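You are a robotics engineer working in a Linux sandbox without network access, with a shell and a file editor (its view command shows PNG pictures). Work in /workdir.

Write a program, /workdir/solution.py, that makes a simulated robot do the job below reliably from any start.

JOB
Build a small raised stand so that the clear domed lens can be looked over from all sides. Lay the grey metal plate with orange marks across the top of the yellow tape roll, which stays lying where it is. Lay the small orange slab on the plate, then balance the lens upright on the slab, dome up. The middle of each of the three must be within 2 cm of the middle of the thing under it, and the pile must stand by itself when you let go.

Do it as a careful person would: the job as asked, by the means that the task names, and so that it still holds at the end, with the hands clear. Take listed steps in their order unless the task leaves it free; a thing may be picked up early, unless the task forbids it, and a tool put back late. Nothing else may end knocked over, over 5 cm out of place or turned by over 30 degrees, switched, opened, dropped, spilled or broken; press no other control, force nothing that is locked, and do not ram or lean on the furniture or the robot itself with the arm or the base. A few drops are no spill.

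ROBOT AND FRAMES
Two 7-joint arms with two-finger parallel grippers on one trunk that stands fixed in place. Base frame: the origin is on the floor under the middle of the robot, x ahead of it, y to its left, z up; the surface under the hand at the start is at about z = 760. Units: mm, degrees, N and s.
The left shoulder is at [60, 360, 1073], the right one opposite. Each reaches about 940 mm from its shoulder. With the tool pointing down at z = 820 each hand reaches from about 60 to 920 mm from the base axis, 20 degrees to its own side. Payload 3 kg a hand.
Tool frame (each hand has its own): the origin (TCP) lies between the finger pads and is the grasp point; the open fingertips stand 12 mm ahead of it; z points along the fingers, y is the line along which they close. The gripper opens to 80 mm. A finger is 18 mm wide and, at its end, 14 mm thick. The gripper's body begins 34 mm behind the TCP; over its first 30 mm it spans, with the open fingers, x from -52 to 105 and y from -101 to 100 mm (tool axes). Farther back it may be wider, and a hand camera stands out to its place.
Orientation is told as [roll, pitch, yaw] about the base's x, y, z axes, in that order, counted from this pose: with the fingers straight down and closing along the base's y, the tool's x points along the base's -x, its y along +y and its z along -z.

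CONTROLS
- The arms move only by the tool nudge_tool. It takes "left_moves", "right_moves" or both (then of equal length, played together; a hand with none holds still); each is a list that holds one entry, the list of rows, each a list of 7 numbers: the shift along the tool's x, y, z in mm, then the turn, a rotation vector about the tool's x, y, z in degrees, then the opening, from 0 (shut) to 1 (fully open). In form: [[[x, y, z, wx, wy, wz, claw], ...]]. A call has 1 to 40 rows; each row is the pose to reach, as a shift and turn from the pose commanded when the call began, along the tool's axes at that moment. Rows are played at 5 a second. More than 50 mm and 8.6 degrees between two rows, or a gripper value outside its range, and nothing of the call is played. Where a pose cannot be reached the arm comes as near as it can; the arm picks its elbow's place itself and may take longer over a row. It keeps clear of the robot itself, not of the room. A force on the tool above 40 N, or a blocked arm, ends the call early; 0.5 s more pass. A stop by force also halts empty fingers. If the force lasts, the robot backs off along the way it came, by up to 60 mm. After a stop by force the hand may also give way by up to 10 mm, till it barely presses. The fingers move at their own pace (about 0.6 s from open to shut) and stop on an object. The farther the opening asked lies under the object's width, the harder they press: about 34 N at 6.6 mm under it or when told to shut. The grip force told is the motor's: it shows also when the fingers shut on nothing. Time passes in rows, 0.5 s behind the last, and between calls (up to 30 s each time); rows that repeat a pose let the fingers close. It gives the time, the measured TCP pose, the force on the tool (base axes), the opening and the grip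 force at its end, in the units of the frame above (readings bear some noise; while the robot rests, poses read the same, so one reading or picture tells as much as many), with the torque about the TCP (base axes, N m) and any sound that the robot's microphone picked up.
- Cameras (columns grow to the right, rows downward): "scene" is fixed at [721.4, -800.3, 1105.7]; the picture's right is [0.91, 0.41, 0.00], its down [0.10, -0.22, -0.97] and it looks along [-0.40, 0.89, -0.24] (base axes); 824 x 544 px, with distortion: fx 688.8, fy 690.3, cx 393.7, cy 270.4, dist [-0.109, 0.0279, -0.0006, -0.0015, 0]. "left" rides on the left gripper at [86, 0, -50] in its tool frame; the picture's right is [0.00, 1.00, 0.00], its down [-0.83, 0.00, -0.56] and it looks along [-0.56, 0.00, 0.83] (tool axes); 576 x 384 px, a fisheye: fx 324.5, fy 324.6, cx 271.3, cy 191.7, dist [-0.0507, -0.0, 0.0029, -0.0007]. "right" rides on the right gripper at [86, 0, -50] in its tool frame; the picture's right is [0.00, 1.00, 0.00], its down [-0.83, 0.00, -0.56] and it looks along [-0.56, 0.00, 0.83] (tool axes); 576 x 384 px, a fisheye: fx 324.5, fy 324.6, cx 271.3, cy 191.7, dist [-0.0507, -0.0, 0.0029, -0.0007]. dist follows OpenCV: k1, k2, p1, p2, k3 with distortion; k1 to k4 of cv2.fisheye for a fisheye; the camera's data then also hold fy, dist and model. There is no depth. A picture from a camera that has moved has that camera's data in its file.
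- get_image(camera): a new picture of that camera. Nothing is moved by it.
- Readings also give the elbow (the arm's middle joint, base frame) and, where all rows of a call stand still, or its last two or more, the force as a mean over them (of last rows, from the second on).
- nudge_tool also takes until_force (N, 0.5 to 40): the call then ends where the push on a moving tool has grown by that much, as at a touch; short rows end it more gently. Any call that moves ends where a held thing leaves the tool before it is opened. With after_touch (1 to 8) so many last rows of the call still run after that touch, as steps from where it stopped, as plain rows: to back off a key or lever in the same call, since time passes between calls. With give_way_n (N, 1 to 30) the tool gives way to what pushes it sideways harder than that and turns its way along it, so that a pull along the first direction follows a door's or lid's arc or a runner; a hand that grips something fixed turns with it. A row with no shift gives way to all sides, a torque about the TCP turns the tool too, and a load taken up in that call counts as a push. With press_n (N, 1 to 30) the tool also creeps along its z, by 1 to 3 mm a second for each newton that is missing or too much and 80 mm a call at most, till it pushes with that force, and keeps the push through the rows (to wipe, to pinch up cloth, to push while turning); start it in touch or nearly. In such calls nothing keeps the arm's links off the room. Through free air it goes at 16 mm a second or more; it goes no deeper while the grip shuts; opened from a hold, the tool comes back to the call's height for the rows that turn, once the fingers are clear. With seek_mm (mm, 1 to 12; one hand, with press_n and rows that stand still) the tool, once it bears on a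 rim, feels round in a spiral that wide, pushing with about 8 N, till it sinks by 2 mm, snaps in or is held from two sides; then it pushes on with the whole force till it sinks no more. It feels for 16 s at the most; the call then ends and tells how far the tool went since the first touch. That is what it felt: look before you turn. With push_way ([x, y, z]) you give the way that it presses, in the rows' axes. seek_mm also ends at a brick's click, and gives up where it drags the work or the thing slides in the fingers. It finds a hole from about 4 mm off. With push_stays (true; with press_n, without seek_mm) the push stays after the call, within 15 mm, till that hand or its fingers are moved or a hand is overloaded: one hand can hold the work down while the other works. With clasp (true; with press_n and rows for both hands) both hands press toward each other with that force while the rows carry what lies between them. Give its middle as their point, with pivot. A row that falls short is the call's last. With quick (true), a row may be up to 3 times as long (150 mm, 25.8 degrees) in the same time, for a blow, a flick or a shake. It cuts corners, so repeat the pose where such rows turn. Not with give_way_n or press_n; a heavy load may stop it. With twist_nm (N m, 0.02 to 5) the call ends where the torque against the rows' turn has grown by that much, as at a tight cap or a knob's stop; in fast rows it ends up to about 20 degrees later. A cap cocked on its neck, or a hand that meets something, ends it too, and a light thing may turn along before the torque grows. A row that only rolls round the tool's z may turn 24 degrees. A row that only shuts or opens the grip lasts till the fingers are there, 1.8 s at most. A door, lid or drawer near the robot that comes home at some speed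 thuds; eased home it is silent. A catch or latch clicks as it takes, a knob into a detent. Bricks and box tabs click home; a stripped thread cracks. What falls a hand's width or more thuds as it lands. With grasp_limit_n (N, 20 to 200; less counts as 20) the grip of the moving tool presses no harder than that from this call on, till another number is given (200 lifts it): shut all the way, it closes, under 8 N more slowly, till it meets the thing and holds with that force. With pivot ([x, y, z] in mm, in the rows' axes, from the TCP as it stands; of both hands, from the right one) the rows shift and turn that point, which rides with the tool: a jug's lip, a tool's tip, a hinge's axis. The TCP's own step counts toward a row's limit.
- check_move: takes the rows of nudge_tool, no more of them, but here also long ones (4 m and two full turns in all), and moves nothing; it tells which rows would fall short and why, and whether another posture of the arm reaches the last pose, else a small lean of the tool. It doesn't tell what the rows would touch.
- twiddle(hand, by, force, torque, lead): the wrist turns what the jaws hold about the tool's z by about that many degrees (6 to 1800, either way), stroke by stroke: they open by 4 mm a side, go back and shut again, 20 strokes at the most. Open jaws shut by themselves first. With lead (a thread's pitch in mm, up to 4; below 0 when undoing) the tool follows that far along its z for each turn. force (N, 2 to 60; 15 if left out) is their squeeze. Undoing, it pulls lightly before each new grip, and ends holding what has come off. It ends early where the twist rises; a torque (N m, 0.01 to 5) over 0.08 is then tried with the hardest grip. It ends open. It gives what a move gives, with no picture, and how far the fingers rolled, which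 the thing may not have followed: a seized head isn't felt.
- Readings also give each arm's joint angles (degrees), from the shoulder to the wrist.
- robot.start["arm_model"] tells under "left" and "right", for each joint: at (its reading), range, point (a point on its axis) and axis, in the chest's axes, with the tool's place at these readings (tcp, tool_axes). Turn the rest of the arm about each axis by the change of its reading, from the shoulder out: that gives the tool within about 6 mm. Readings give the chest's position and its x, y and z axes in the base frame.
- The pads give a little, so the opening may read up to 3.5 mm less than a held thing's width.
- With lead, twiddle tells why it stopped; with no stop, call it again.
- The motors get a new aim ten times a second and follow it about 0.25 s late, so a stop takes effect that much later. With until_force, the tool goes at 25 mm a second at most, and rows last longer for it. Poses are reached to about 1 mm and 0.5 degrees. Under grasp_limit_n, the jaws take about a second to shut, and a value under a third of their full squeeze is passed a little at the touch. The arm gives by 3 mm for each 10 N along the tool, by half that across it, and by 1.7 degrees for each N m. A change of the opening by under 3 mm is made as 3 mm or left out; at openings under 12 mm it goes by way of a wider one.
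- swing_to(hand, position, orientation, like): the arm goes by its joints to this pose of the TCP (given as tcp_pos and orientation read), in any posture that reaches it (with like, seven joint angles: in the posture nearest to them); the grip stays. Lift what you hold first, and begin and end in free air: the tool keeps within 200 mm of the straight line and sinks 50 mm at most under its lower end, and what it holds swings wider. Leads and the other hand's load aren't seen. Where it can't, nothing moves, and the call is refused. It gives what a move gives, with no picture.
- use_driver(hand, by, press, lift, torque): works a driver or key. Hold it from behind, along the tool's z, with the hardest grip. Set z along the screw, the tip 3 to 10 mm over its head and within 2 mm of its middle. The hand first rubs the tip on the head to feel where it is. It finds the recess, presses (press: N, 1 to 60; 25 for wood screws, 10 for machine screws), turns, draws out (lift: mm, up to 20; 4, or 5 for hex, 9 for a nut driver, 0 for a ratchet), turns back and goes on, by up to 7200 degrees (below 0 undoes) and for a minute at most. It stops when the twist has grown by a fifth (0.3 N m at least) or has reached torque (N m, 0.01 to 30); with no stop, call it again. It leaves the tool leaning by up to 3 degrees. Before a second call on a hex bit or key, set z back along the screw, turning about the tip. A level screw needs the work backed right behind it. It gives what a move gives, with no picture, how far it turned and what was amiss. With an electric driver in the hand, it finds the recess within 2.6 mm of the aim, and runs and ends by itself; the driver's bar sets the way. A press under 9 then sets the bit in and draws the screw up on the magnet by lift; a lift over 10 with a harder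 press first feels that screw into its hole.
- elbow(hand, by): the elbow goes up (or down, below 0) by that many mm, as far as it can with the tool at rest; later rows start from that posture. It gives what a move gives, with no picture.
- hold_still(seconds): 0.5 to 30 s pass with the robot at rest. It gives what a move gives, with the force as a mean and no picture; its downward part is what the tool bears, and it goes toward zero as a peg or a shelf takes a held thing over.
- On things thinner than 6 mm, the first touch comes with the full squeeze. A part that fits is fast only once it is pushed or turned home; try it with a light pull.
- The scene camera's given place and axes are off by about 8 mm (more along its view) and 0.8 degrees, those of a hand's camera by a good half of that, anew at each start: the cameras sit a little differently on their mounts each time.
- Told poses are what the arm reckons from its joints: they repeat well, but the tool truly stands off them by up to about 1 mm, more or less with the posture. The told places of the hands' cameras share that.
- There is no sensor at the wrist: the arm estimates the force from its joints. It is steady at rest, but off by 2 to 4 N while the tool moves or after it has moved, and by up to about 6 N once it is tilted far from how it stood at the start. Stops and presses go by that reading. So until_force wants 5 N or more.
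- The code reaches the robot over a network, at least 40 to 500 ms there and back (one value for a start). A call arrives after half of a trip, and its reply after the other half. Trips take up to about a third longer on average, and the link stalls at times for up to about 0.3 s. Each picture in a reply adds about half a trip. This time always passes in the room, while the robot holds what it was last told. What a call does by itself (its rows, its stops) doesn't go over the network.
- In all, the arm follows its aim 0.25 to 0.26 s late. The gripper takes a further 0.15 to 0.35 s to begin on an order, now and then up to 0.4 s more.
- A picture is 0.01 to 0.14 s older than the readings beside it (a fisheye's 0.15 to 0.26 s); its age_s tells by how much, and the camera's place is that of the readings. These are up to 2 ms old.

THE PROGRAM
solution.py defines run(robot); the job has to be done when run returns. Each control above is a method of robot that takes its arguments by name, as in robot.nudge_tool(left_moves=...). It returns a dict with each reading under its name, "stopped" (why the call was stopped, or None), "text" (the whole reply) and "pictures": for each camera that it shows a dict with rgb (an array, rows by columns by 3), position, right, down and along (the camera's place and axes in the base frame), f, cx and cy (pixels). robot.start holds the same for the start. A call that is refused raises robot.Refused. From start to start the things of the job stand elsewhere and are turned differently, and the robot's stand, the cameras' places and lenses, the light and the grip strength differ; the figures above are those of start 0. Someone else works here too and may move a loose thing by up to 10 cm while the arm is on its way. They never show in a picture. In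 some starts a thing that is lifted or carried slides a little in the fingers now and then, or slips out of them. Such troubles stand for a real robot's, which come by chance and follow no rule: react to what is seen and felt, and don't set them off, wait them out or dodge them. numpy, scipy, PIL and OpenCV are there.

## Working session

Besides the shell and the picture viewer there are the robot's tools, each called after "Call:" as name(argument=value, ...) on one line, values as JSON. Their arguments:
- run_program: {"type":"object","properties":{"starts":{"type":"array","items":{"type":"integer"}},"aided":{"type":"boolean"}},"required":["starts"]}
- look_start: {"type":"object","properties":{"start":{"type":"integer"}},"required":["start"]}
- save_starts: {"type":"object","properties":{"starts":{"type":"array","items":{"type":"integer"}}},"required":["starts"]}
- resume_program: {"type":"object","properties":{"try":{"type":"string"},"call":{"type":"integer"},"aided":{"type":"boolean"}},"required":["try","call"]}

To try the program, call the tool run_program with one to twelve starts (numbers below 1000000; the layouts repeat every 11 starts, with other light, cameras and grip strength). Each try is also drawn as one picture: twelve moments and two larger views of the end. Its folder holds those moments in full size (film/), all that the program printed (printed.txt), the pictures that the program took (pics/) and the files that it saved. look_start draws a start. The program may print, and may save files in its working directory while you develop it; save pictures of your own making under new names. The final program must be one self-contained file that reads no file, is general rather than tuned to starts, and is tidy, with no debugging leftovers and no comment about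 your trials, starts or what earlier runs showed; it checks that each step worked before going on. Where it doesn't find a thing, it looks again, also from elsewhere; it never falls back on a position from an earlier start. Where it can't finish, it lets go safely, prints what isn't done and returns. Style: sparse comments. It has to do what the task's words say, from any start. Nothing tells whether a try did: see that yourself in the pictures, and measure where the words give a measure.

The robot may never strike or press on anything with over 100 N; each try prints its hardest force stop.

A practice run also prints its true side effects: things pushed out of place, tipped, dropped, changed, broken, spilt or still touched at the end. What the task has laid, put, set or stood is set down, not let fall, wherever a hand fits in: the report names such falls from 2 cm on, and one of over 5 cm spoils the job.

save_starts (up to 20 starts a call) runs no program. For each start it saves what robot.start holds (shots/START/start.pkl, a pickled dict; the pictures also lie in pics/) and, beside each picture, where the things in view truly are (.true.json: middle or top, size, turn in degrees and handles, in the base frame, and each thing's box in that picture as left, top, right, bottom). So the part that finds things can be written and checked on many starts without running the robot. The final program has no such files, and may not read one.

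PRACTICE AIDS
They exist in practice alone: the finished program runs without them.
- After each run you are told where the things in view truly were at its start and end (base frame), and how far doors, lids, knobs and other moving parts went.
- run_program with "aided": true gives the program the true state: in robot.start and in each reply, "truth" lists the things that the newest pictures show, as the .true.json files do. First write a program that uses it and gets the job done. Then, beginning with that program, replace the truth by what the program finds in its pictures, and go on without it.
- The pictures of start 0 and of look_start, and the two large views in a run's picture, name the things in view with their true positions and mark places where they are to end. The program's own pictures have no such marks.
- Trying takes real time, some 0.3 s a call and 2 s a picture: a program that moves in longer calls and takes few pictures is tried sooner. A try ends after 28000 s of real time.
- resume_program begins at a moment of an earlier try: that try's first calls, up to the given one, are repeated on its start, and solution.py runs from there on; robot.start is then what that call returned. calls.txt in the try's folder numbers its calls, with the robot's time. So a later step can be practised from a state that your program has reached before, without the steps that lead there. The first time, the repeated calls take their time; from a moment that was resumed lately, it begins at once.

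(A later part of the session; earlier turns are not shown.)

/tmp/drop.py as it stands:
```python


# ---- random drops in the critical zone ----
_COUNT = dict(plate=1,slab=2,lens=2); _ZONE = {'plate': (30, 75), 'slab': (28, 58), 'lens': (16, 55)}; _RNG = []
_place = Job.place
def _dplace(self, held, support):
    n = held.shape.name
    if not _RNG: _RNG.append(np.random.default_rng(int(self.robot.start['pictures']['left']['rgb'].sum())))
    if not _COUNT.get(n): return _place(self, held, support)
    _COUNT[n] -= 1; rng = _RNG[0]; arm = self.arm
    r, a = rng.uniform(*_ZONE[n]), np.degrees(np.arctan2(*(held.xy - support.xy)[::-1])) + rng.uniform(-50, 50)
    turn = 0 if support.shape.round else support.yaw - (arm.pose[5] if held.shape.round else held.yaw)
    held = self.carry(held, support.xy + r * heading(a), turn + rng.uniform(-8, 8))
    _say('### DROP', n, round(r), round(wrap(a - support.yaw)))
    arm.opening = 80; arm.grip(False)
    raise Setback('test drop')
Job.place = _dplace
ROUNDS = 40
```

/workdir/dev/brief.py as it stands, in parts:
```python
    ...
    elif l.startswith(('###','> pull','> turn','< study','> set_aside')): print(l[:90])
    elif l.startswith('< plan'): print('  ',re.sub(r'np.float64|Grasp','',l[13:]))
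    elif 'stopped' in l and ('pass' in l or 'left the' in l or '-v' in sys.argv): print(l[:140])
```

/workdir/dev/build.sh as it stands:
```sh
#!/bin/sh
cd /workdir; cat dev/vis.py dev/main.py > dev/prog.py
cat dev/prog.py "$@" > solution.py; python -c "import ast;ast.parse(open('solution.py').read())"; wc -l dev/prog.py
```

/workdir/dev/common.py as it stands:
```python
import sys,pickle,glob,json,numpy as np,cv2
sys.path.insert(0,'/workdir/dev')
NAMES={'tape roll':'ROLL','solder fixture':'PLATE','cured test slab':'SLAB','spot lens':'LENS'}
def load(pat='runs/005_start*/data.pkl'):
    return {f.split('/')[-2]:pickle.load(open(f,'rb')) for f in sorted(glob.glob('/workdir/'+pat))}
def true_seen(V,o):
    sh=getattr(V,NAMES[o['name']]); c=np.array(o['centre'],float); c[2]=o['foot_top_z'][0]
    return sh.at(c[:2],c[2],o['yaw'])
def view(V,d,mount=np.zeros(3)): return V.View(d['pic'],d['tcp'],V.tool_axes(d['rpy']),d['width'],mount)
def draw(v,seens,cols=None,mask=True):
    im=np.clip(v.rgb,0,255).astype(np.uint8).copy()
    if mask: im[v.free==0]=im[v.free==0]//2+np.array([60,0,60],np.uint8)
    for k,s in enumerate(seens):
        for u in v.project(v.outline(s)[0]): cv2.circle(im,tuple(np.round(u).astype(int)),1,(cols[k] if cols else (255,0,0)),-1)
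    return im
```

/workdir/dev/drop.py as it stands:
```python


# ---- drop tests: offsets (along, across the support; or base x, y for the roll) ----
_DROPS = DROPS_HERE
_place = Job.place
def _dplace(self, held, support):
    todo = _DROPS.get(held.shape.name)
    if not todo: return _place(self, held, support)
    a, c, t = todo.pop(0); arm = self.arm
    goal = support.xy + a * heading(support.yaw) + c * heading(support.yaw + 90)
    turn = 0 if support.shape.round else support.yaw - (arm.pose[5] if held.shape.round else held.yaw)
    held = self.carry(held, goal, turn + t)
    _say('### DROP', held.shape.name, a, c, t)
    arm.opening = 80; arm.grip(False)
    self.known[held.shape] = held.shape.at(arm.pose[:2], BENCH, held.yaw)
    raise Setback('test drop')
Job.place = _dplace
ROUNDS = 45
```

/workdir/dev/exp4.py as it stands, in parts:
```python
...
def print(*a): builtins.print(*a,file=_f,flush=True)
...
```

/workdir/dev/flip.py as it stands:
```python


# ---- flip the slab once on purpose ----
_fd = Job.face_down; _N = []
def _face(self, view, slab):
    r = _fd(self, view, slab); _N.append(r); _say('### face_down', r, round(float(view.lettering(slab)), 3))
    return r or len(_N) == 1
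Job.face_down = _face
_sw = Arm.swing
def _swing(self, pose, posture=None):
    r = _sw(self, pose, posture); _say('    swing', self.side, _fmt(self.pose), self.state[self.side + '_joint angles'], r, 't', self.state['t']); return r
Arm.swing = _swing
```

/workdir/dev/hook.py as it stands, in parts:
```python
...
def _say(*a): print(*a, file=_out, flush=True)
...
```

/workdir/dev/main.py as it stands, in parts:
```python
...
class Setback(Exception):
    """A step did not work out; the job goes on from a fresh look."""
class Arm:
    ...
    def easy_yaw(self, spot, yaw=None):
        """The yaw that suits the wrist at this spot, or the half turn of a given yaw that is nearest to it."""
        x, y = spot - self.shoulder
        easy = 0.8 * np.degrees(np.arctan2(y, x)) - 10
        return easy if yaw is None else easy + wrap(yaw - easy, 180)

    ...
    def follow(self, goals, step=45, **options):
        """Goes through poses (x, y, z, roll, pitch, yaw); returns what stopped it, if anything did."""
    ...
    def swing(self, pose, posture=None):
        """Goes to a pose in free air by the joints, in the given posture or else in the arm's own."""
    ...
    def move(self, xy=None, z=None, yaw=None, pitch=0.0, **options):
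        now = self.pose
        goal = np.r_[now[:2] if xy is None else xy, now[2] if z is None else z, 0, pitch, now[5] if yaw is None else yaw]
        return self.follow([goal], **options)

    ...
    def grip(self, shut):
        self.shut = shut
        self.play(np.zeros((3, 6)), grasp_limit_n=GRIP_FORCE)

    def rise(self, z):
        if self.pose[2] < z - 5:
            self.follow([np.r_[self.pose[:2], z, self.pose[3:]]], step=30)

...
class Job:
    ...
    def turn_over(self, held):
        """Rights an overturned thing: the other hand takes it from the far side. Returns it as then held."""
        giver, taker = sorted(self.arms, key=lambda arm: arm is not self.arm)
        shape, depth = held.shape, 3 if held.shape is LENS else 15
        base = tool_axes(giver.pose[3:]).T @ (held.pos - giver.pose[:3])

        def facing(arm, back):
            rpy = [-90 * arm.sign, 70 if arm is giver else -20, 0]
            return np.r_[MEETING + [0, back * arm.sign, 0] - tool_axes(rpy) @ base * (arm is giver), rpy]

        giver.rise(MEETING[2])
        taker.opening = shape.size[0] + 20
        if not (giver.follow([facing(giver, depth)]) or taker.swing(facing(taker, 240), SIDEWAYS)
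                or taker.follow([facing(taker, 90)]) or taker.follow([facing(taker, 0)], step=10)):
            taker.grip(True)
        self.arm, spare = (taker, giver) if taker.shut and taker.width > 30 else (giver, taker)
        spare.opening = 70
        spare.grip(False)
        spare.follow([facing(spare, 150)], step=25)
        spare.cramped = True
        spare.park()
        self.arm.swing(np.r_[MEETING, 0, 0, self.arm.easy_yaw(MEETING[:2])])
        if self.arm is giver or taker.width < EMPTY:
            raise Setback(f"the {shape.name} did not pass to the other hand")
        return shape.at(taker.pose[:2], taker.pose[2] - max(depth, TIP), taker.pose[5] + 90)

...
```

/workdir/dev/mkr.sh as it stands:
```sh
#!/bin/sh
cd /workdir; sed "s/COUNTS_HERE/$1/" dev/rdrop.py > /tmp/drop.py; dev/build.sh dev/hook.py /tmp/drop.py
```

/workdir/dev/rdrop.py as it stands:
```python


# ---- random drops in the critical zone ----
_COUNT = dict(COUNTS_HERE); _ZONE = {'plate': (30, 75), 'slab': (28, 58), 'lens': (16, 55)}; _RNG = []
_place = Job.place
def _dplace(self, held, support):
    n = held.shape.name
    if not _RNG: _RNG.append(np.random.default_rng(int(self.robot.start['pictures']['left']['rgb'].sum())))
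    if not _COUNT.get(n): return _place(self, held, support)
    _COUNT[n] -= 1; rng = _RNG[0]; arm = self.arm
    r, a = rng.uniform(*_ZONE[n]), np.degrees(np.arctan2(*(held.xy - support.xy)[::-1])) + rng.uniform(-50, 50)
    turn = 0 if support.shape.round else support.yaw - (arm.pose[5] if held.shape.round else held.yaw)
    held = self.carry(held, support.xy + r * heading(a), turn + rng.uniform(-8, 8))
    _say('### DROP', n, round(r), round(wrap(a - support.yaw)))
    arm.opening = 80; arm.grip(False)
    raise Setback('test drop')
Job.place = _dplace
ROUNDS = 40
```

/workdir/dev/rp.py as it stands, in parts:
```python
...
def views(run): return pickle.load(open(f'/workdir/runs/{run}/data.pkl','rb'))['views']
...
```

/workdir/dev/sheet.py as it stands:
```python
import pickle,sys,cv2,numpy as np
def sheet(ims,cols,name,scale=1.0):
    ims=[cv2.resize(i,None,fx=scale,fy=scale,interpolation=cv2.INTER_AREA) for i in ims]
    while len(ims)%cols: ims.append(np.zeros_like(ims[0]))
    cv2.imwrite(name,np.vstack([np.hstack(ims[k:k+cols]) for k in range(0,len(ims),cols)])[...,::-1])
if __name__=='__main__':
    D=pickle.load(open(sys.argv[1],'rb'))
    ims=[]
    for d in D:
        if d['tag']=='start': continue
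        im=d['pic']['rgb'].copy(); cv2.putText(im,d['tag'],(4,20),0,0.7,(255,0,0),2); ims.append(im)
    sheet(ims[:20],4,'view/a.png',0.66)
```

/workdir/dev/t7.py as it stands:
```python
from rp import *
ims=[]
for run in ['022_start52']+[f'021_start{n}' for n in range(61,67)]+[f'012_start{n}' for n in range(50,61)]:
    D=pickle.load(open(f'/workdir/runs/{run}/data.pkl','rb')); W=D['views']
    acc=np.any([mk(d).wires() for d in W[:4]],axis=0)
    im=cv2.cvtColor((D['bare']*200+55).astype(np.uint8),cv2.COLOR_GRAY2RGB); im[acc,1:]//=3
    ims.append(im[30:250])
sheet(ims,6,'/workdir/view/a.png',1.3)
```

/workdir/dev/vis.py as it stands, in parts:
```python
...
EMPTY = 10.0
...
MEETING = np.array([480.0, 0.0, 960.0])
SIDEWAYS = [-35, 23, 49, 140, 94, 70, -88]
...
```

View /workdir/view/a.png

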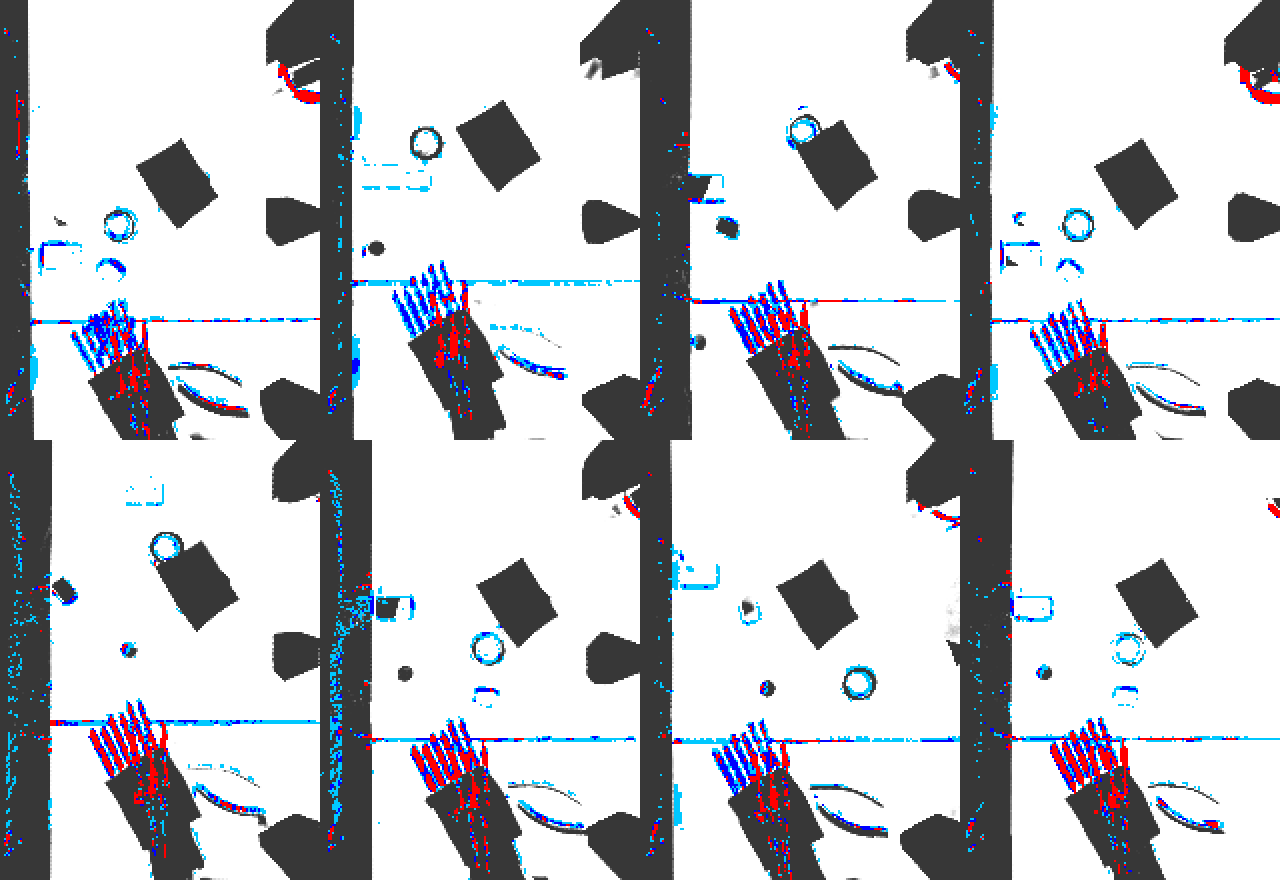

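```bash
cd /workdir/dev && sed -i "s/\[f'012_start{n}' for n in range(50,61)\]/[f'008_start{n}' for n in range(34,44)]+['022_start53']/" t7.py && python t7.py && echo ok
```

```text
ok
```

View /workdir/view/a.png

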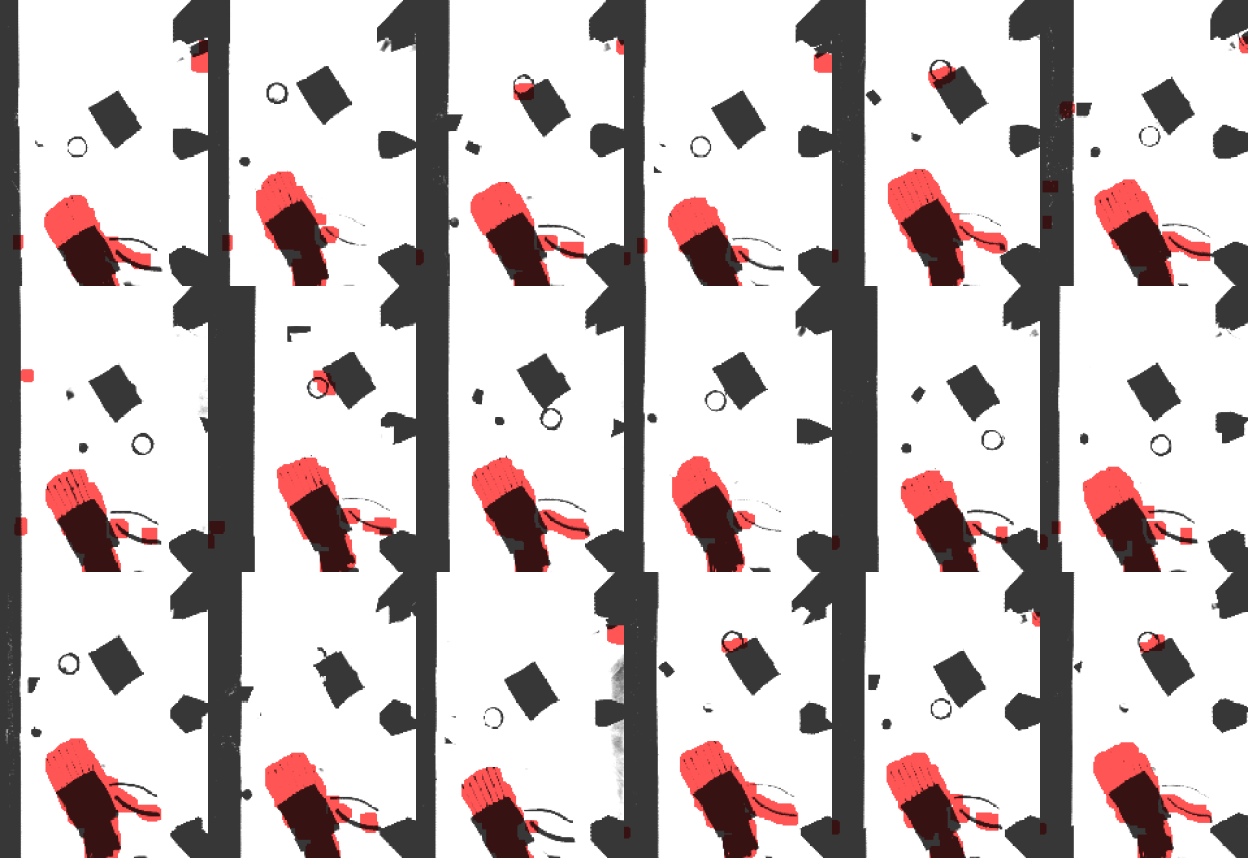

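```bash
cd /workdir && dev/mkr.sh "plate=1,slab=2,lens=2"
```

```text
965 dev/prog.py
```

Call:
run_program(starts=[50,51,52,54], aided=true)

```text
start 50: the program ran to its end; ended at 568 s after 339 calls; force stops 1, the hardest at 40 N; side effects: test slab is still touched; picture: runs/023_start50/film.png
truly, at the start (base frame, mm): solder fixture middle [299.0, -114.0, 766.0], turned -180.0 degrees; tape roll middle [412.0, -196.0, 767.0], turned 57.0 degrees; cured test slab middle [390.0, -106.0, 768.0], turned -180.0 degrees; spot lens middle [288.0, 64.0, 770.0], turned 80.0 degrees; wiping cloth middle [594.0, -191.0, 763.0], its own corners [[591.0, -75.0, 761.0], [486.0, -236.0, 761.0], [604.0, -305.0, 761.0], [697.0, -157.0, 761.0]], 95% lying open; wiping cloth middle [486.0, 339.0, 761.0], its own corners [[460.0, 470.0, 761.0], [362.0, 299.0, 761.0], [508.0, 214.0, 761.0], [606.0, 384.0, 761.0]], 100% lying open; plunger can dish middle [936.0, -476.0, 942.0], slid to -0.0 (shut 0.0, open 14.0); neon strip middle [502.0, 303.0, 769.0], turned -112.0 degrees; neon offcut middle [661.0, 278.0, 763.0]; neon strip middle [524.0, 299.0, 769.0], turned -111.0 degrees
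truly, at the end (base frame, mm): solder fixture middle [412.0, -197.0, 780.0], turned -176.0 degrees; tape roll middle [415.0, -196.0, 767.0], turned 57.0 degrees; cured test slab middle [119.0, -183.0, 748.0], turned 112.0 degrees; spot lens middle [288.0, 64.0, 770.0], turned 80.0 degrees; neon strip middle [462.0, 354.0, 784.0], turned -99.0 degrees; neon strip middle [427.0, 359.0, 769.0], turned -117.0 degrees; neon strip middle [491.0, 350.0, 784.0], turned -97.0 degrees; neon strip middle [450.0, 354.0, 769.0], turned -116.0 degrees; neon strip middle [521.0, 347.0, 784.0], turned -94.0 degrees; neon strip middle [464.0, 331.0, 769.0], turned -115.0 degrees; neon strip middle [487.0, 326.0, 769.0], turned -113.0 degrees; neon strip middle [502.0, 303.0, 769.0], turned -112.0 degrees; wiping cloth middle [486.0, 339.0, 761.0], its own corners [[460.0, 470.0, 761.0], [362.0, 299.0, 761.0], [508.0, 214.0, 761.0], [606.0, 384.0, 761.0]], 100% lying open; neon strip middle [524.0, 299.0, 769.0], turned -111.0 degrees
truly, parts that move: plunger can dish slides from 0 (shut) to 14 (open) mm: -0 at the start, -0 to -0 on the way, -0 at the end
Looking again: test drop.
Looking again: the plate had to be drawn clear first.
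Looking again: the plate had to be drawn clear first.
Looking again: carrying the plate ended early: stopped in row 2 (right hand): the held thing left the tool; the commanded pose is now the measured one.
Looking again: the slab is no longer under the hand.
Looking again: test drop.
Looking again: the slab did not pass to the other hand.
Looking again: the slab did not pass to the other hand.
Looking again: carrying the slab ended early: the fingers are empty.
Looking again: the slab is no longer under the hand.
Looking again: the slab is no longer under the hand.
Looking again: the slab is no longer under the hand.
Looking again: the slab is no longer under the hand.
Looking again: the slab is no longer under the hand.
Looking again: the slab is no longer under the hand.
Looking again: the grip on the slab failed.
Looking again: the slab is no longer under the hand.
Looking again: the grip on the slab failed.
Giving up: the slab was not found.
The plate lies on the tape roll, 3 mm from its middle.
Not done: the slab is not in place on the plate.
Not done: the lens is not in place on the slab.

start 51: the program ran to its end; ended at 353 s after 221 calls; force stops 0; side effects: none; picture: runs/023_start51/film.png
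truly, at the start (base frame, mm): solder fixture middle [314.0, -82.0, 766.0], turned 180.0 degrees; tape roll middle [562.0, -223.0, 768.0], turned -110.0 degrees; cured test slab middle [369.0, 16.0, 768.0], turned -156.0 degrees; spot lens middle [300.0, 303.0, 770.0], turned 76.0 degrees; wiping cloth middle [536.0, 389.0, 761.0], its own corners [[511.0, 520.0, 761.0], [413.0, 349.0, 761.0], [558.0, 263.0, 761.0], [656.0, 434.0, 761.0]], 100% lying open; neon strip middle [552.0, 353.0, 769.0], turned -112.0 degrees; neon strip middle [574.0, 349.0, 769.0], turned -111.0 degrees; neon strip middle [537.0, 376.0, 769.0], turned -113.0 degrees; neon strip middle [515.0, 381.0, 769.0], turned -115.0 degrees; neon strip middle [541.0, 400.0, 784.0], turned -97.0 degrees; neon strip middle [512.0, 403.0, 784.0], turned -99.0 degrees; neon strip middle [571.0, 397.0, 784.0], turned -94.0 degrees; neon offcut middle [711.0, 327.0, 763.0]; neon strip middle [500.0, 404.0, 769.0], turned -116.0 degrees; neon strip middle [477.0, 409.0, 769.0], turned -117.0 degrees; wiping cloth middle [644.0, -141.0, 763.0], its own corners [[641.0, -26.0, 761.0], [537.0, -187.0, 761.0], [653.0, -256.0, 761.0], [747.0, -107.0, 761.0]], 95% lying open
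truly, at the end (base frame, mm): solder fixture middle [571.0, -226.0, 781.0], turned -171.0 degrees; tape roll middle [574.0, -224.0, 768.0], turned -100.0 degrees; cured test slab middle [571.0, -229.0, 795.0], turned 9.0 degrees; spot lens middle [570.0, -232.0, 813.0], turned 77.0 degrees; neon strip middle [512.0, 403.0, 784.0], turned -99.0 degrees; neon strip middle [477.0, 409.0, 769.0], turned -117.0 degrees; neon strip middle [541.0, 400.0, 784.0], turned -97.0 degrees; neon strip middle [500.0, 404.0, 769.0], turned -116.0 degrees; neon strip middle [515.0, 381.0, 769.0], turned -115.0 degrees; neon strip middle [571.0, 397.0, 784.0], turned -94.0 degrees; neon strip middle [537.0, 376.0, 769.0], turned -113.0 degrees; wiping cloth middle [536.0, 389.0, 761.0], its own corners [[511.0, 520.0, 761.0], [413.0, 349.0, 761.0], [558.0, 263.0, 761.0], [656.0, 434.0, 761.0]], 100% lying open; neon strip middle [552.0, 353.0, 769.0], turned -112.0 degrees; neon strip middle [574.0, 349.0, 769.0], turned -111.0 degrees
Looking again: test drop.
Looking again: the plate had to be drawn clear first.
Looking again: test drop.
Looking again: test drop.
Looking again: the slab is no longer under the hand.
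Looking again: test drop.
Looking again: test drop.
The plate lies on the tape roll, 4 mm from its middle.
The slab lies on the plate, 3 mm from its middle.
The lens lies on the slab, 3 mm from its middle.

start 52: the program ran to its end; ended at 401 s after 243 calls; force stops 0; side effects: none; picture: runs/023_start52/film.png
truly, at the start (base frame, mm): solder fixture middle [307.0, 86.0, 766.0], turned 180.0 degrees; tape roll middle [445.0, 13.0, 767.0], turned -76.0 degrees; cured test slab middle [424.0, 128.0, 768.0], turned 40.0 degrees; spot lens middle [305.0, -6.0, 770.0], turned 177.0 degrees; wiping cloth middle [594.0, -91.0, 763.0], its own corners [[591.0, 24.0, 761.0], [486.0, -136.0, 761.0], [604.0, -205.0, 761.0], [697.0, -57.0, 761.0]], 95% lying open; wiping cloth middle [486.0, 439.0, 761.0], its own corners [[461.0, 570.0, 761.0], [363.0, 399.0, 761.0], [508.0, 313.0, 761.0], [606.0, 484.0, 761.0]], 100% lying open; neon strip middle [502.0, 403.0, 769.0], turned -112.0 degrees; neon strip middle [524.0, 399.0, 769.0], turned -111.0 degrees; neon strip middle [465.0, 431.0, 769.0], turned -115.0 degrees; neon strip middle [487.0, 426.0, 769.0], turned -113.0 degrees; neon strip middle [491.0, 450.0, 784.0], turned -97.0 degrees; neon strip middle [462.0, 453.0, 784.0], turned -99.0 degrees; neon strip middle [521.0, 447.0, 784.0], turned -94.0 degrees; neon offcut middle [661.0, 377.0, 763.0]; neon strip middle [450.0, 454.0, 769.0], turned -116.0 degrees; neon strip middle [427.0, 459.0, 769.0], turned -117.0 degrees
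truly, at the end (base frame, mm): solder fixture middle [451.0, 13.0, 780.0], turned -174.0 degrees; tape roll middle [454.0, 13.0, 767.0], turned -73.0 degrees; cured test slab middle [452.0, 13.0, 794.0], turned 6.0 degrees; spot lens middle [453.0, 14.0, 812.0], turned -73.0 degrees; neon strip middle [462.0, 453.0, 784.0], turned -99.0 degrees; neon strip middle [427.0, 459.0, 769.0], turned -117.0 degrees; neon strip middle [491.0, 450.0, 784.0], turned -97.0 degrees; neon strip middle [450.0, 454.0, 769.0], turned -116.0 degrees; neon strip middle [465.0, 431.0, 769.0], turned -115.0 degrees; neon strip middle [521.0, 447.0, 784.0], turned -94.0 degrees; wiping cloth middle [486.0, 439.0, 761.0], its own corners [[461.0, 570.0, 761.0], [363.0, 399.0, 761.0], [508.0, 313.0, 761.0], [606.0, 484.0, 761.0]], 100% lying open; neon strip middle [487.0, 426.0, 769.0], turned -113.0 degrees; neon strip middle [502.0, 403.0, 769.0], turned -112.0 degrees; neon strip middle [524.0, 399.0, 769.0], turned -111.0 degrees
Looking again: test drop.
Looking again: test drop.
Looking again: test drop.
Looking again: test drop.
Looking again: test drop.
The plate lies on the tape roll, 3 mm from its middle.
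The slab lies on the plate, 1 mm from its middle.
The lens lies on the slab, 2 mm from its middle.

start 54: the program ran to its end; ended at 473 s after 257 calls; force stops 0; side effects: none; picture: runs/023_start54/film.png
truly, at the start (base frame, mm): solder fixture middle [333.0, -127.0, 766.0], turned 180.0 degrees; tape roll middle [569.0, -25.0, 767.0], turned -79.0 degrees; cured test slab middle [564.0, 95.0, 768.0], turned 6.0 degrees; spot lens middle [362.0, 34.0, 770.0], turned 177.0 degrees; wiping cloth middle [536.0, 389.0, 761.0], its own corners [[511.0, 520.0, 761.0], [413.0, 349.0, 761.0], [558.0, 263.0, 761.0], [656.0, 434.0, 761.0]], 100% lying open; neon offcut middle [711.0, 327.0, 763.0]; neon strip middle [574.0, 349.0, 769.0], turned -111.0 degrees; neon strip middle [552.0, 353.0, 769.0], turned -112.0 degrees; wiping cloth middle [644.0, -141.0, 763.0], its own corners [[641.0, -26.0, 761.0], [536.0, -186.0, 761.0], [654.0, -255.0, 761.0], [747.0, -107.0, 761.0]], 95% lying open; neon strip middle [571.0, 397.0, 784.0], turned -94.0 degrees; neon strip middle [537.0, 376.0, 769.0], turned -113.0 degrees; neon strip middle [541.0, 400.0, 784.0], turned -97.0 degrees; neon strip middle [515.0, 381.0, 769.0], turned -115.0 degrees; neon offcut middle [721.0, 406.0, 766.0]; neon strip middle [512.0, 403.0, 784.0], turned -99.0 degrees; neon strip middle [500.0, 404.0, 769.0], turned -116.0 degrees
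truly, at the end (base frame, mm): solder fixture middle [570.0, -33.0, 780.0], turned 174.0 degrees; tape roll middle [572.0, -33.0, 767.0], turned -89.0 degrees; cured test slab middle [566.0, -34.0, 794.0], turned -6.0 degrees; spot lens middle [562.0, -33.0, 812.0], turned -71.0 degrees; neon strip middle [512.0, 403.0, 784.0], turned -99.0 degrees; neon strip middle [477.0, 409.0, 769.0], turned -117.0 degrees; neon strip middle [541.0, 400.0, 784.0], turned -97.0 degrees; neon strip middle [500.0, 404.0, 769.0], turned -116.0 degrees; neon strip middle [515.0, 381.0, 769.0], turned -115.0 degrees; neon strip middle [571.0, 397.0, 784.0], turned -94.0 degrees; neon strip middle [537.0, 376.0, 769.0], turned -113.0 degrees; wiping cloth middle [536.0, 389.0, 761.0], its own corners [[511.0, 520.0, 761.0], [413.0, 349.0, 761.0], [558.0, 263.0, 761.0], [656.0, 434.0, 761.0]], 100% lying open; neon strip middle [552.0, 353.0, 769.0], turned -112.0 degrees; neon strip middle [574.0, 349.0, 769.0], turned -111.0 degrees
Looking again: test drop.
Looking again: test drop.
Looking again: test drop.
Looking again: test drop.
Looking again: test drop.
The plate lies on the tape roll, 3 mm from its middle.
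The slab lies on the plate, 4 mm from its middle.
The lens lies on the slab, 3 mm from its middle.
```

```bash
cd /workdir && n=$(grep -n "### DROP slab" runs/023_start50/log.txt | head -1 | cut -d: -f1); sed -n "$n,\$p" runs/023_start50/log.txt | grep -v "^> observe\|^> plan\|^> let_go\|^< observe" | sed -E 's/fixture [^;]*; //; s/roll [^;]*; //; s/; lens.*//; s/np.float64//g; s/\.0,/,/g; s/\.0\]/]/g' | cut -c1-150 | head -110
```

```text
### DROP slab 41 119
    t166.7 r [388.5, -162.2, 815.5, -0.2, 0.1, 2.5] w80.1 F[-0.9, 0.3, 0.9] 
    t167.9 r [388.1, -162, 890.4, -0.2, 0, 2.5] w80.1 F[-0.5, 0.4, -0.2] 
    t168.7 r [415.4, -195.3, 889.1, 0.3, 0.2, 10.2] w80.1 F[-1, -0.2, -0.3] 
    pic 30 
    t170.8 r [382.3, -119.5, 890.2, -0.2, -0.2, 19] w80.1 F[-2.6, -1.5, 0.7] 
    pic 31 
> pick [view, <slab [382, -121.9, 760] y15 l0d0 s0.99 v1.00>]
< plan_grasp Grasp(turn=90, width=50, gap=10, slide=(0.0), height=3)
    t174.9 r [382.4, -121.9, 812.6, 0.1, -0.1, 104.8] w70.0 F[-2, -1.4, -0.4] 
    pic 32 
    t175.9 r [383.5, -121.2, 810.1, 0.1, 0, 103.6] w70.0 F[-0.5, -1.4, -0.7] 
    t178.3 r [383.7, -121.2, 775.2, -0.3, 0.2, 103.6] w70.0 F[-1.3, -1.1, -0.2] 
    t180.4 r [383.5, -121.2, 775.3, -0.3, 0.2, 103.6] w46.2 F[-1.3, -1.2, -0.2] 
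< pick <slab [383.4, -120.8, 760] y14 l0d0 s1.00 v1.00>
> set_aside [<slab [383.4, -120.8, 776] y0 l180d-76 s0.00 v0.00>, [383.4, -120.8]]
> carry [<slab [383.4, -120.8, 776] y0 l180d-76 s0.00 v0.00>, [480, 0]]
    t181.8 r [383.4, -121.4, 815, 0.2, 0, 103.6] w46.2 F[-1, 0.5, -1.2] 
    t184.0 r [479.7, 0.3, 799.1, -0.2, -0.1, 103.7] w46.2 F[-0.5, -0.4, 0.1] 
< carry <slab [479.6, 0.7, 799.8] y0 l180d-76 s0.00 v0.00>
> turn_over [<slab [479.6, 0.7, 799.8] y0 l180d-76 s0.00 v0.00>]
    t187.3 r [480.1, 0.3, 960.8, -0.2, -0.1, 103.7] w0.0 F[-0.8, -1, 0] 
    t187.3 r [480.1, 0.3, 960.8, -0.2, -0.1, 103.7] w0.0 F[-0.8, -1, 0] stopped in row 6 (right hand): the held thing left the tool;
    t191.9 r [479.7, -7.9, 960.6, 52.9, 41.2, 42.7] w0.0 F[-1.5, 0.3, 0.7] 
    t195.3 r [480.4, -15.2, 959.6, 89.5, 69.8, -0.4] w0.0 F[1.9, 0.8, -0.8] 
    t200.4 l [480.4, 90.5, 959.6, -90, -20.1, -0.2] w70.0 F[1.8, 2.8, 2.5] 
    t203.0 l [479.9, -0.4, 960.7, -90, -20.1, 0.2] w70.0 F[-0.2, 3.3, 3.5] 
    t209.0 l [480.3, -0, 960.1, -89.9, -19.6, 0.2] w17.8 F[1.9, 3.2, 1.4] 
    t211.7 l [480.3, -0.4, 959.4, -90, -19.6, 0.2] w70.0 F[0.4, 2.9, 2.9] 
    t213.7 l [479.5, 150.3, 961.1, -89.8, -20.2, 0] w70.0 F[2, 0.7, 2.9] 
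    t214.7 l [479.6, 150.6, 999.8, -89.8, -20.1, 0] w70.0 F[0.9, 2.1, 1.3] 
    t224.8 r [415.7, -194.6, 890, 0, 0.1, 10.1] w79.8 F[0.9, -0.5, 0.7] 
    pic 33 slab [544, -218, 769] y-140 t179
    t227.0 r [545.3, -216.4, 889.1, 0.3, 0, 3.3] w79.8 F[-1.3, -1.6, 0.6] 
    pic 34 slab [544, -218, 769] y-140 t179
> pick [view, <slab [545.2, -216.6, 760] y39 l0d0 s0.99 v1.00>]
< plan_grasp Grasp(turn=0, width=36, gap=10, slide=(0.0), height=3)
    t230.3 r [544.4, -217.7, 809.2, -0.4, 0.2, 39.1] w56.0 F[-1.7, 0.5, -0.7] 
    pic 35 slab [544, -218, 769] y-140 t179
    t231.3 r [544.8, -215.9, 804.5, 0, -0.1, 39.6] w56.0 F[-1.6, 0.5, 0.1] 
    t233.5 r [544.8, -216.3, 774.6, 0, -0.1, 39.6] w56.0 F[-1, 0.8, 0.2] 
    t235.3 r [544.7, -216.4, 774.6, 0, -0.1, 39.6] w32.9 F[-0.9, 0.7, 0.3] 
< pick <slab [544.6, -216.5, 760] y39 l0d0 s0.99 v1.00>
> set_aside [<slab [544.6, -216.5, 776] y0 l180d-51 s0.00 v0.00>, [544.6, -216.5]]
> carry [<slab [544.6, -216.5, 776] y0 l180d-51 s0.00 v0.00>, [480, 0]]
    t236.8 r [545.2, -216.5, 814.9, 0.3, 0.2, 39.6] w32.9 F[-0.4, -0.2, -0.5] 
    t239.6 r [480.1, 0.3, 798.7, -0.1, -0.2, 39.6] w32.9 F[-0.6, -1, -0.6] 
< carry <slab [480, 0.2, 800.1] y0 l180d-51 s0.00 v0.00>
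> turn_over [<slab [480, 0.2, 800.1] y0 l180d-51 s0.00 v0.00>]
    t242.9 r [480.3, -0.3, 960, -0.1, -0.2, 39.5] w0.0 F[-2.3, -1.5, -1.3] 
    t242.9 r [480.3, -0.3, 960, -0.1, -0.2, 39.5] w0.0 F[-2.3, -1.5, -1.3] stopped in row 6 (right hand): the held thing left the tool;
    t247.5 r [479.9, -10.9, 959.9, 72.3, 56, 8.2] w0.0 F[0.3, 1.5, -0.8] 
    t249.1 r [480.5, -14.2, 959.9, 89.6, 70, -0.5] w0.0 F[1.4, 1.9, -0.3] 
    t253.6 l [480, 89.9, 959.4, -90, -19.9, 0] w70.0 F[0.3, 3, 2.6] 
    t256.2 l [480.9, 0.1, 960.6, -90, -20.4, 0.1] w70.0 F[-0.3, 3.2, 2.5] 
    t262.3 l [481.1, -0, 960.1, -90, -20.4, 0.1] w17.8 F[1.7, 2, 0.4] 
    t264.1 l [481.1, -0.3, 960.2, -90, -20.4, 0.1] w70.0 F[0.4, 0.1, 2.2] 
    t266.1 l [479.7, 150.1, 960.3, -89.9, -19.9, 0.2] w70.0 F[0.4, 1.3, 2.4] 
    t267.1 l [479.2, 150.3, 999.7, -89.9, -19.9, 0.2] w70.0 F[1.3, 2.1, 2.3] 
    t276.3 r [415.3, -194.7, 889.6, -0.1, -0.1, 10.1] w80.1 F[-1.2, -1.1, -0.3] 
    pic 36 slab [491, -97, 768] y-170 t180
    t279.1 r [491, -95.2, 889.9, 0.3, 0, 15] w80.1 F[0.2, -1.4, -1] 
    pic 37 slab [491, -97, 768] y-170 t180
> pick [view, <slab [490.1, -95.9, 760] y10 l0d0 s0.99 v1.00>]
< plan_grasp Grasp(turn=0, width=36, gap=10, slide=(0.0), height=3)
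    t281.1 r [489.5, -95.9, 813.5, -0.4, 0.1, 10.5] w56.0 F[-1, -0.4, 0.3] 
    pic 38 slab [491, -97, 768] y-170 t180
    t282.1 r [491.6, -96.3, 809.2, 0.2, -0.1, 10.5] w56.0 F[-0.7, -0.9, -0.3] 
    t284.5 r [491.2, -96.2, 775.3, 0.1, 0, 10.5] w56.0 F[-1.9, -0.7, 1.1] 
    t286.6 r [491.2, -96.1, 775.4, 0.2, -0.1, 10.5] w32.9 F[-1.8, -0.8, 1.3] 
< pick <slab [490.8, -96.2, 760] y10 l0d0 s1.00 v1.00>
> set_aside [<slab [490.8, -96.2, 776] y0 l180d-80 s0.00 v0.00>, [490.8, -96.2]]
> carry [<slab [490.8, -96.2, 776] y0 l180d-80 s0.00 v0.00>, [480, 0]]
    t288.0 r [491.2, -95.8, 815.6, -0.3, 0, 10.5] w32.9 F[-1.2, -2.1, -0.8] 
    t290.0 r [480.2, -0.7, 815.7, 0.1, 0.2, 10.4] w32.9 F[-2, -1.2, -1.1] 
< carry <slab [479.8, -0.8, 816.3] y0 l180d-80 s0.00 v0.00>
> turn_over [<slab [479.8, -0.8, 816.3] y0 l180d-80 s0.00 v0.00>]
    t291.6 r [480.3, -0.9, 959.5, 0.1, 0.2, 10.4] w32.9 F[-0.4, -1, -1.2] 
    t296.4 r [480.2, -12.8, 959.7, 81.9, 63.3, 1] w32.9 F[1.5, 0.4, -1.4] 
    t297.4 r [480.3, -14.3, 959.6, 89.9, 70.1, 0] w32.9 F[2.7, 1.4, -0.3] 
    t301.9 l [480.6, 89.1, 960.1, -90, -20, 0] w70.0 F[1.2, 4.6, 3] 
    t304.3 l [480.2, 0, 959.9, -90, -20, 0] w70.0 F[1, 2.9, 2.1] 
    t305.9 l [480.8, 1.2, 958.4, -89.6, -19.8, 0.2] w47.9 F[4.8, 2.4, 2.5] 
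    t308.5 r [478.6, -14, 962.5, 90.8, 69.9, 1.2] w70.0 F[2.1, 1.2, -0.1] 
    t311.1 r [481.4, -148.5, 957.7, 89.2, 70.4, -1] w70.0 F[1.5, 1.2, 0.4] 
    t312.1 r [480.5, -148.6, 1000, 88.9, 70.5, -1.3] w70.0 F[2.7, 1.2, -1.4] 
< turn_over <slab [426.1, -9.6, 921.5] y61 l0d0 s0.00 v0.00>
> carry [<slab [426.1, -9.6, 921.5] y61 l0d0 s0.00 v0.00>, [550, 30]]
    t319.8 l [427.4, -7.6, 814.4, -0.1, 0, -28.4] w0.0 F[1.5, 1, -0.3] 
    t321.6 l [550, 30, 798.3, -0.3, 0, -29] w0.0 F[-1.3, 0.1, 1] 
    t323.0 l [549.4, 29.2, 889.5, -0.2, -0.1, -29] w0.0 F[-2.6, 0, -0.9] 
    t324.8 l [417.2, -194.8, 890.1, 0.1, 0.3, -55.9] w79.8 F[1.1, 1.4, -0.9] 
    pic 39 slab [119, -183, 748] y112 t0
    t327.1 l [549.3, 30.1, 889.7, -0.4, 0.1, -37] w79.8 F[0.6, 0.2, 0] 
    pic 40 slab [119, -183, 748] y112 t0
    t329.8 l [549.5, 30.2, 890, 0, 0.2, -107.4] w79.8 F[0.7, 1.2, -0.5] 
    pic 41 slab [119, -183, 748] y112 t0
    t332.1 l [391.9, -109.2, 889.1, 0.3, 0, -53.4] w79.8 F[0.6, 0.4, -0.6] 
    pic 42 slab [119, -183, 748] y112 t0
> scan [left, [620, 40], 1020, 10]
    t336.3 l [620.8, 40.6, 1018.9, -0.1, 10.3, 0] w79.8 F[2.4, -0.2, 0.7] 
    pic 43 slab [119, -183, 748] y112 t0
> scan [right, [620, -40], 1020, 10]
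    t341.6 l [352, 500.4, 1078.2, -0.3, 0, -0.1] w79.8 F[0.1, -0.6, 0.3] 
    t344.6 r [620.2, -39.1, 1019.1, -0.4, 10.1, -0.2] w79.8 F[-2.6, -1.4, -0.1] 
    pic 44 slab [120, -183, 748] y112 t0
> scan [left, [400, 40], 1020, 25]
    t349.1 r [350.4, -502.1, 1077.2, 0.7, 0, 0.2] w79.8 F[-2, -0.1, 0.9] 
    t351.9 l [399.4, 40.4, 1019.7, 0.3, 24.7, 0] w79.8 F[1.4, 3.1, -0.9] 
    pic 45 slab [119, -183, 748] y112 t0
```

```bash
cd /workdir && n=$(grep -n "pic 45 " runs/023_start50/log.txt | head -1 | cut -d: -f1); sed -n "$n,\$p" runs/023_start50/log.txt | grep "^> pick\|stopped\|short\|^< plan\|^> pull" | sed -E 's/np.float64//g; s/\.0,/,/g; s/\.0\]/]/g' | cut -c1-170; cd dev; cat > t8.py <<'E'
from rp import *
W=views('023_start50')
ks=[k for k,d in enumerate(W) if k>45 and d['tcp'][2]<850]; print(ks,len(W))
sheet([W[k]['pic']['rgb'] for k in (ks[0]-1,ks[0],ks[-1]-1,ks[-1])],2,'/workdir/view/a.png',0.9)
E
python t8.py
```

```text
> pick [view, <slab [121.8, -159.5, 785.9] y-142 l63d-167 s0.91 v1.00>]
< plan_grasp Grasp(turn=0, width=36, gap=10, slide=(0.0), height=3)
> pick [view, <slab [120.7, -158.3, 786.8] y-142 l65d-167 s0.92 v1.00>]
< plan_grasp Grasp(turn=0, width=36, gap=10, slide=(0.0), height=3)
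> pick [view, <slab [119, -154.6, 787.5] y-140 l66d-167 s0.93 v1.00>]
< plan_grasp Grasp(turn=0, width=36, gap=10, slide=(0.0), height=3)
> pick [view, <slab [121.1, -158, 786.9] y-142 l65d-167 s0.92 v1.00>]
< plan_grasp Grasp(turn=0, width=36, gap=10, slide=(0.0), height=3)
> pick [view, <slab [144.9, -165.1, 785.1] y-158 l82d-157 s0.88 v1.00>]
< plan_grasp Grasp(turn=0, width=36, gap=10, slide=(0.0), height=3)
> pick [view, <slab [139.2, -168, 778.2] y-162 l42d-155 s0.86 v1.00>]
< plan_grasp Grasp(turn=0, width=36, gap=10, slide=(0.0), height=3)
> pick [view, <slab [146.4, -164.4, 784.8] y-158 l79d-158 s0.89 v1.00>]
< plan_grasp Grasp(turn=0, width=36, gap=10, slide=(0.0), height=3)
> pick [view, <slab [118.6, -155.5, 787.1] y-140 l67d-167 s0.92 v1.00>]
< plan_grasp Grasp(turn=0, width=36, gap=10, slide=(0.0), height=3)
> pick [view, <slab [130.1, -171.3, 787.3] y-157 l99d22 s0.88 v1.00>]
< plan_grasp Grasp(turn=0, width=36, gap=10, slide=(0.0), height=3)
[50, 53, 56, 59, 63, 67, 71, 72, 73, 78, 82, 83, 84] 101
```

View /workdir/view/a.png

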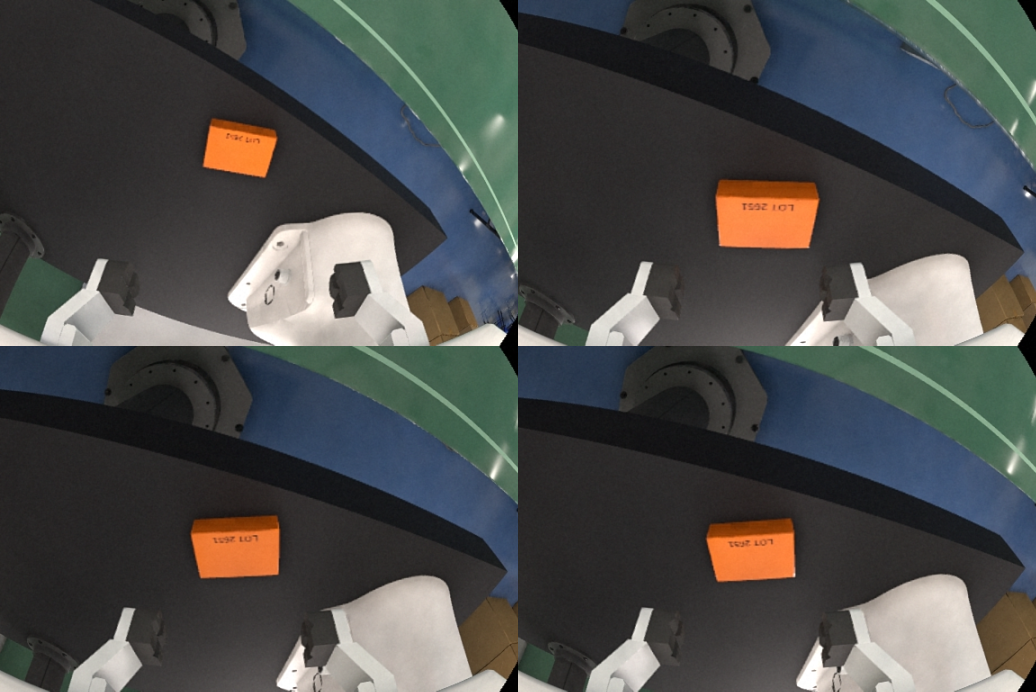

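```bash
cd /workdir/dev && python - <<'E'
m=open('main.py').read()
def rep(s,a,b):
    assert s.count(a)==1,(s.count(a),a); return s.replace(a,b)
m=rep(m,'''        giver.rise(MEETING[2])
        taker.opening = shape.size[0] + 20
        if not (giver.follow([facing(giver, depth)]) or taker.swing(facing(taker, 240), SIDEWAYS)
                or taker.follow([facing(taker, 90)]) or taker.follow([facing(taker, 0)], step=10)):
            taker.grip(True)
''','''        if giver.move(z=MEETING[2], step=15) or giver.follow([facing(giver, depth)]) or giver.width < EMPTY:
            giver.move(yaw=giver.easy_yaw(MEETING[:2]))
            raise Setback(f"the {shape.name} did not get to the other hand")
        taker.opening = shape.size[0] + 20
        if not (taker.swing(facing(taker, 240), SIDEWAYS) or taker.follow([facing(taker, 90)])
                or taker.follow([facing(taker, 0)], step=10)):
            taker.grip(True)
''')
m=rep(m,'''        self.arm.swing(np.r_[MEETING, 0, 0, self.arm.easy_yaw(MEETING[:2])])
        if self.arm is giver or taker.width < EMPTY:
''','''        if self.arm.move(yaw=self.arm.easy_yaw(MEETING[:2])) or self.arm is giver or taker.width < EMPTY:
''')
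open('main.py','w').write(m)
E
cd /workdir; cat >> dev/flip.py <<'E'
_to = Job.turn_over
def _turn(self, held):
    r = _to(self, held); _say('### joints', self.arm.side, self.arm.state[self.arm.side + '_joint angles']); return r
Job.turn_over = _turn
E
dev/build.sh dev/hook.py dev/flip.py
```

```text
966 dev/prog.py
```

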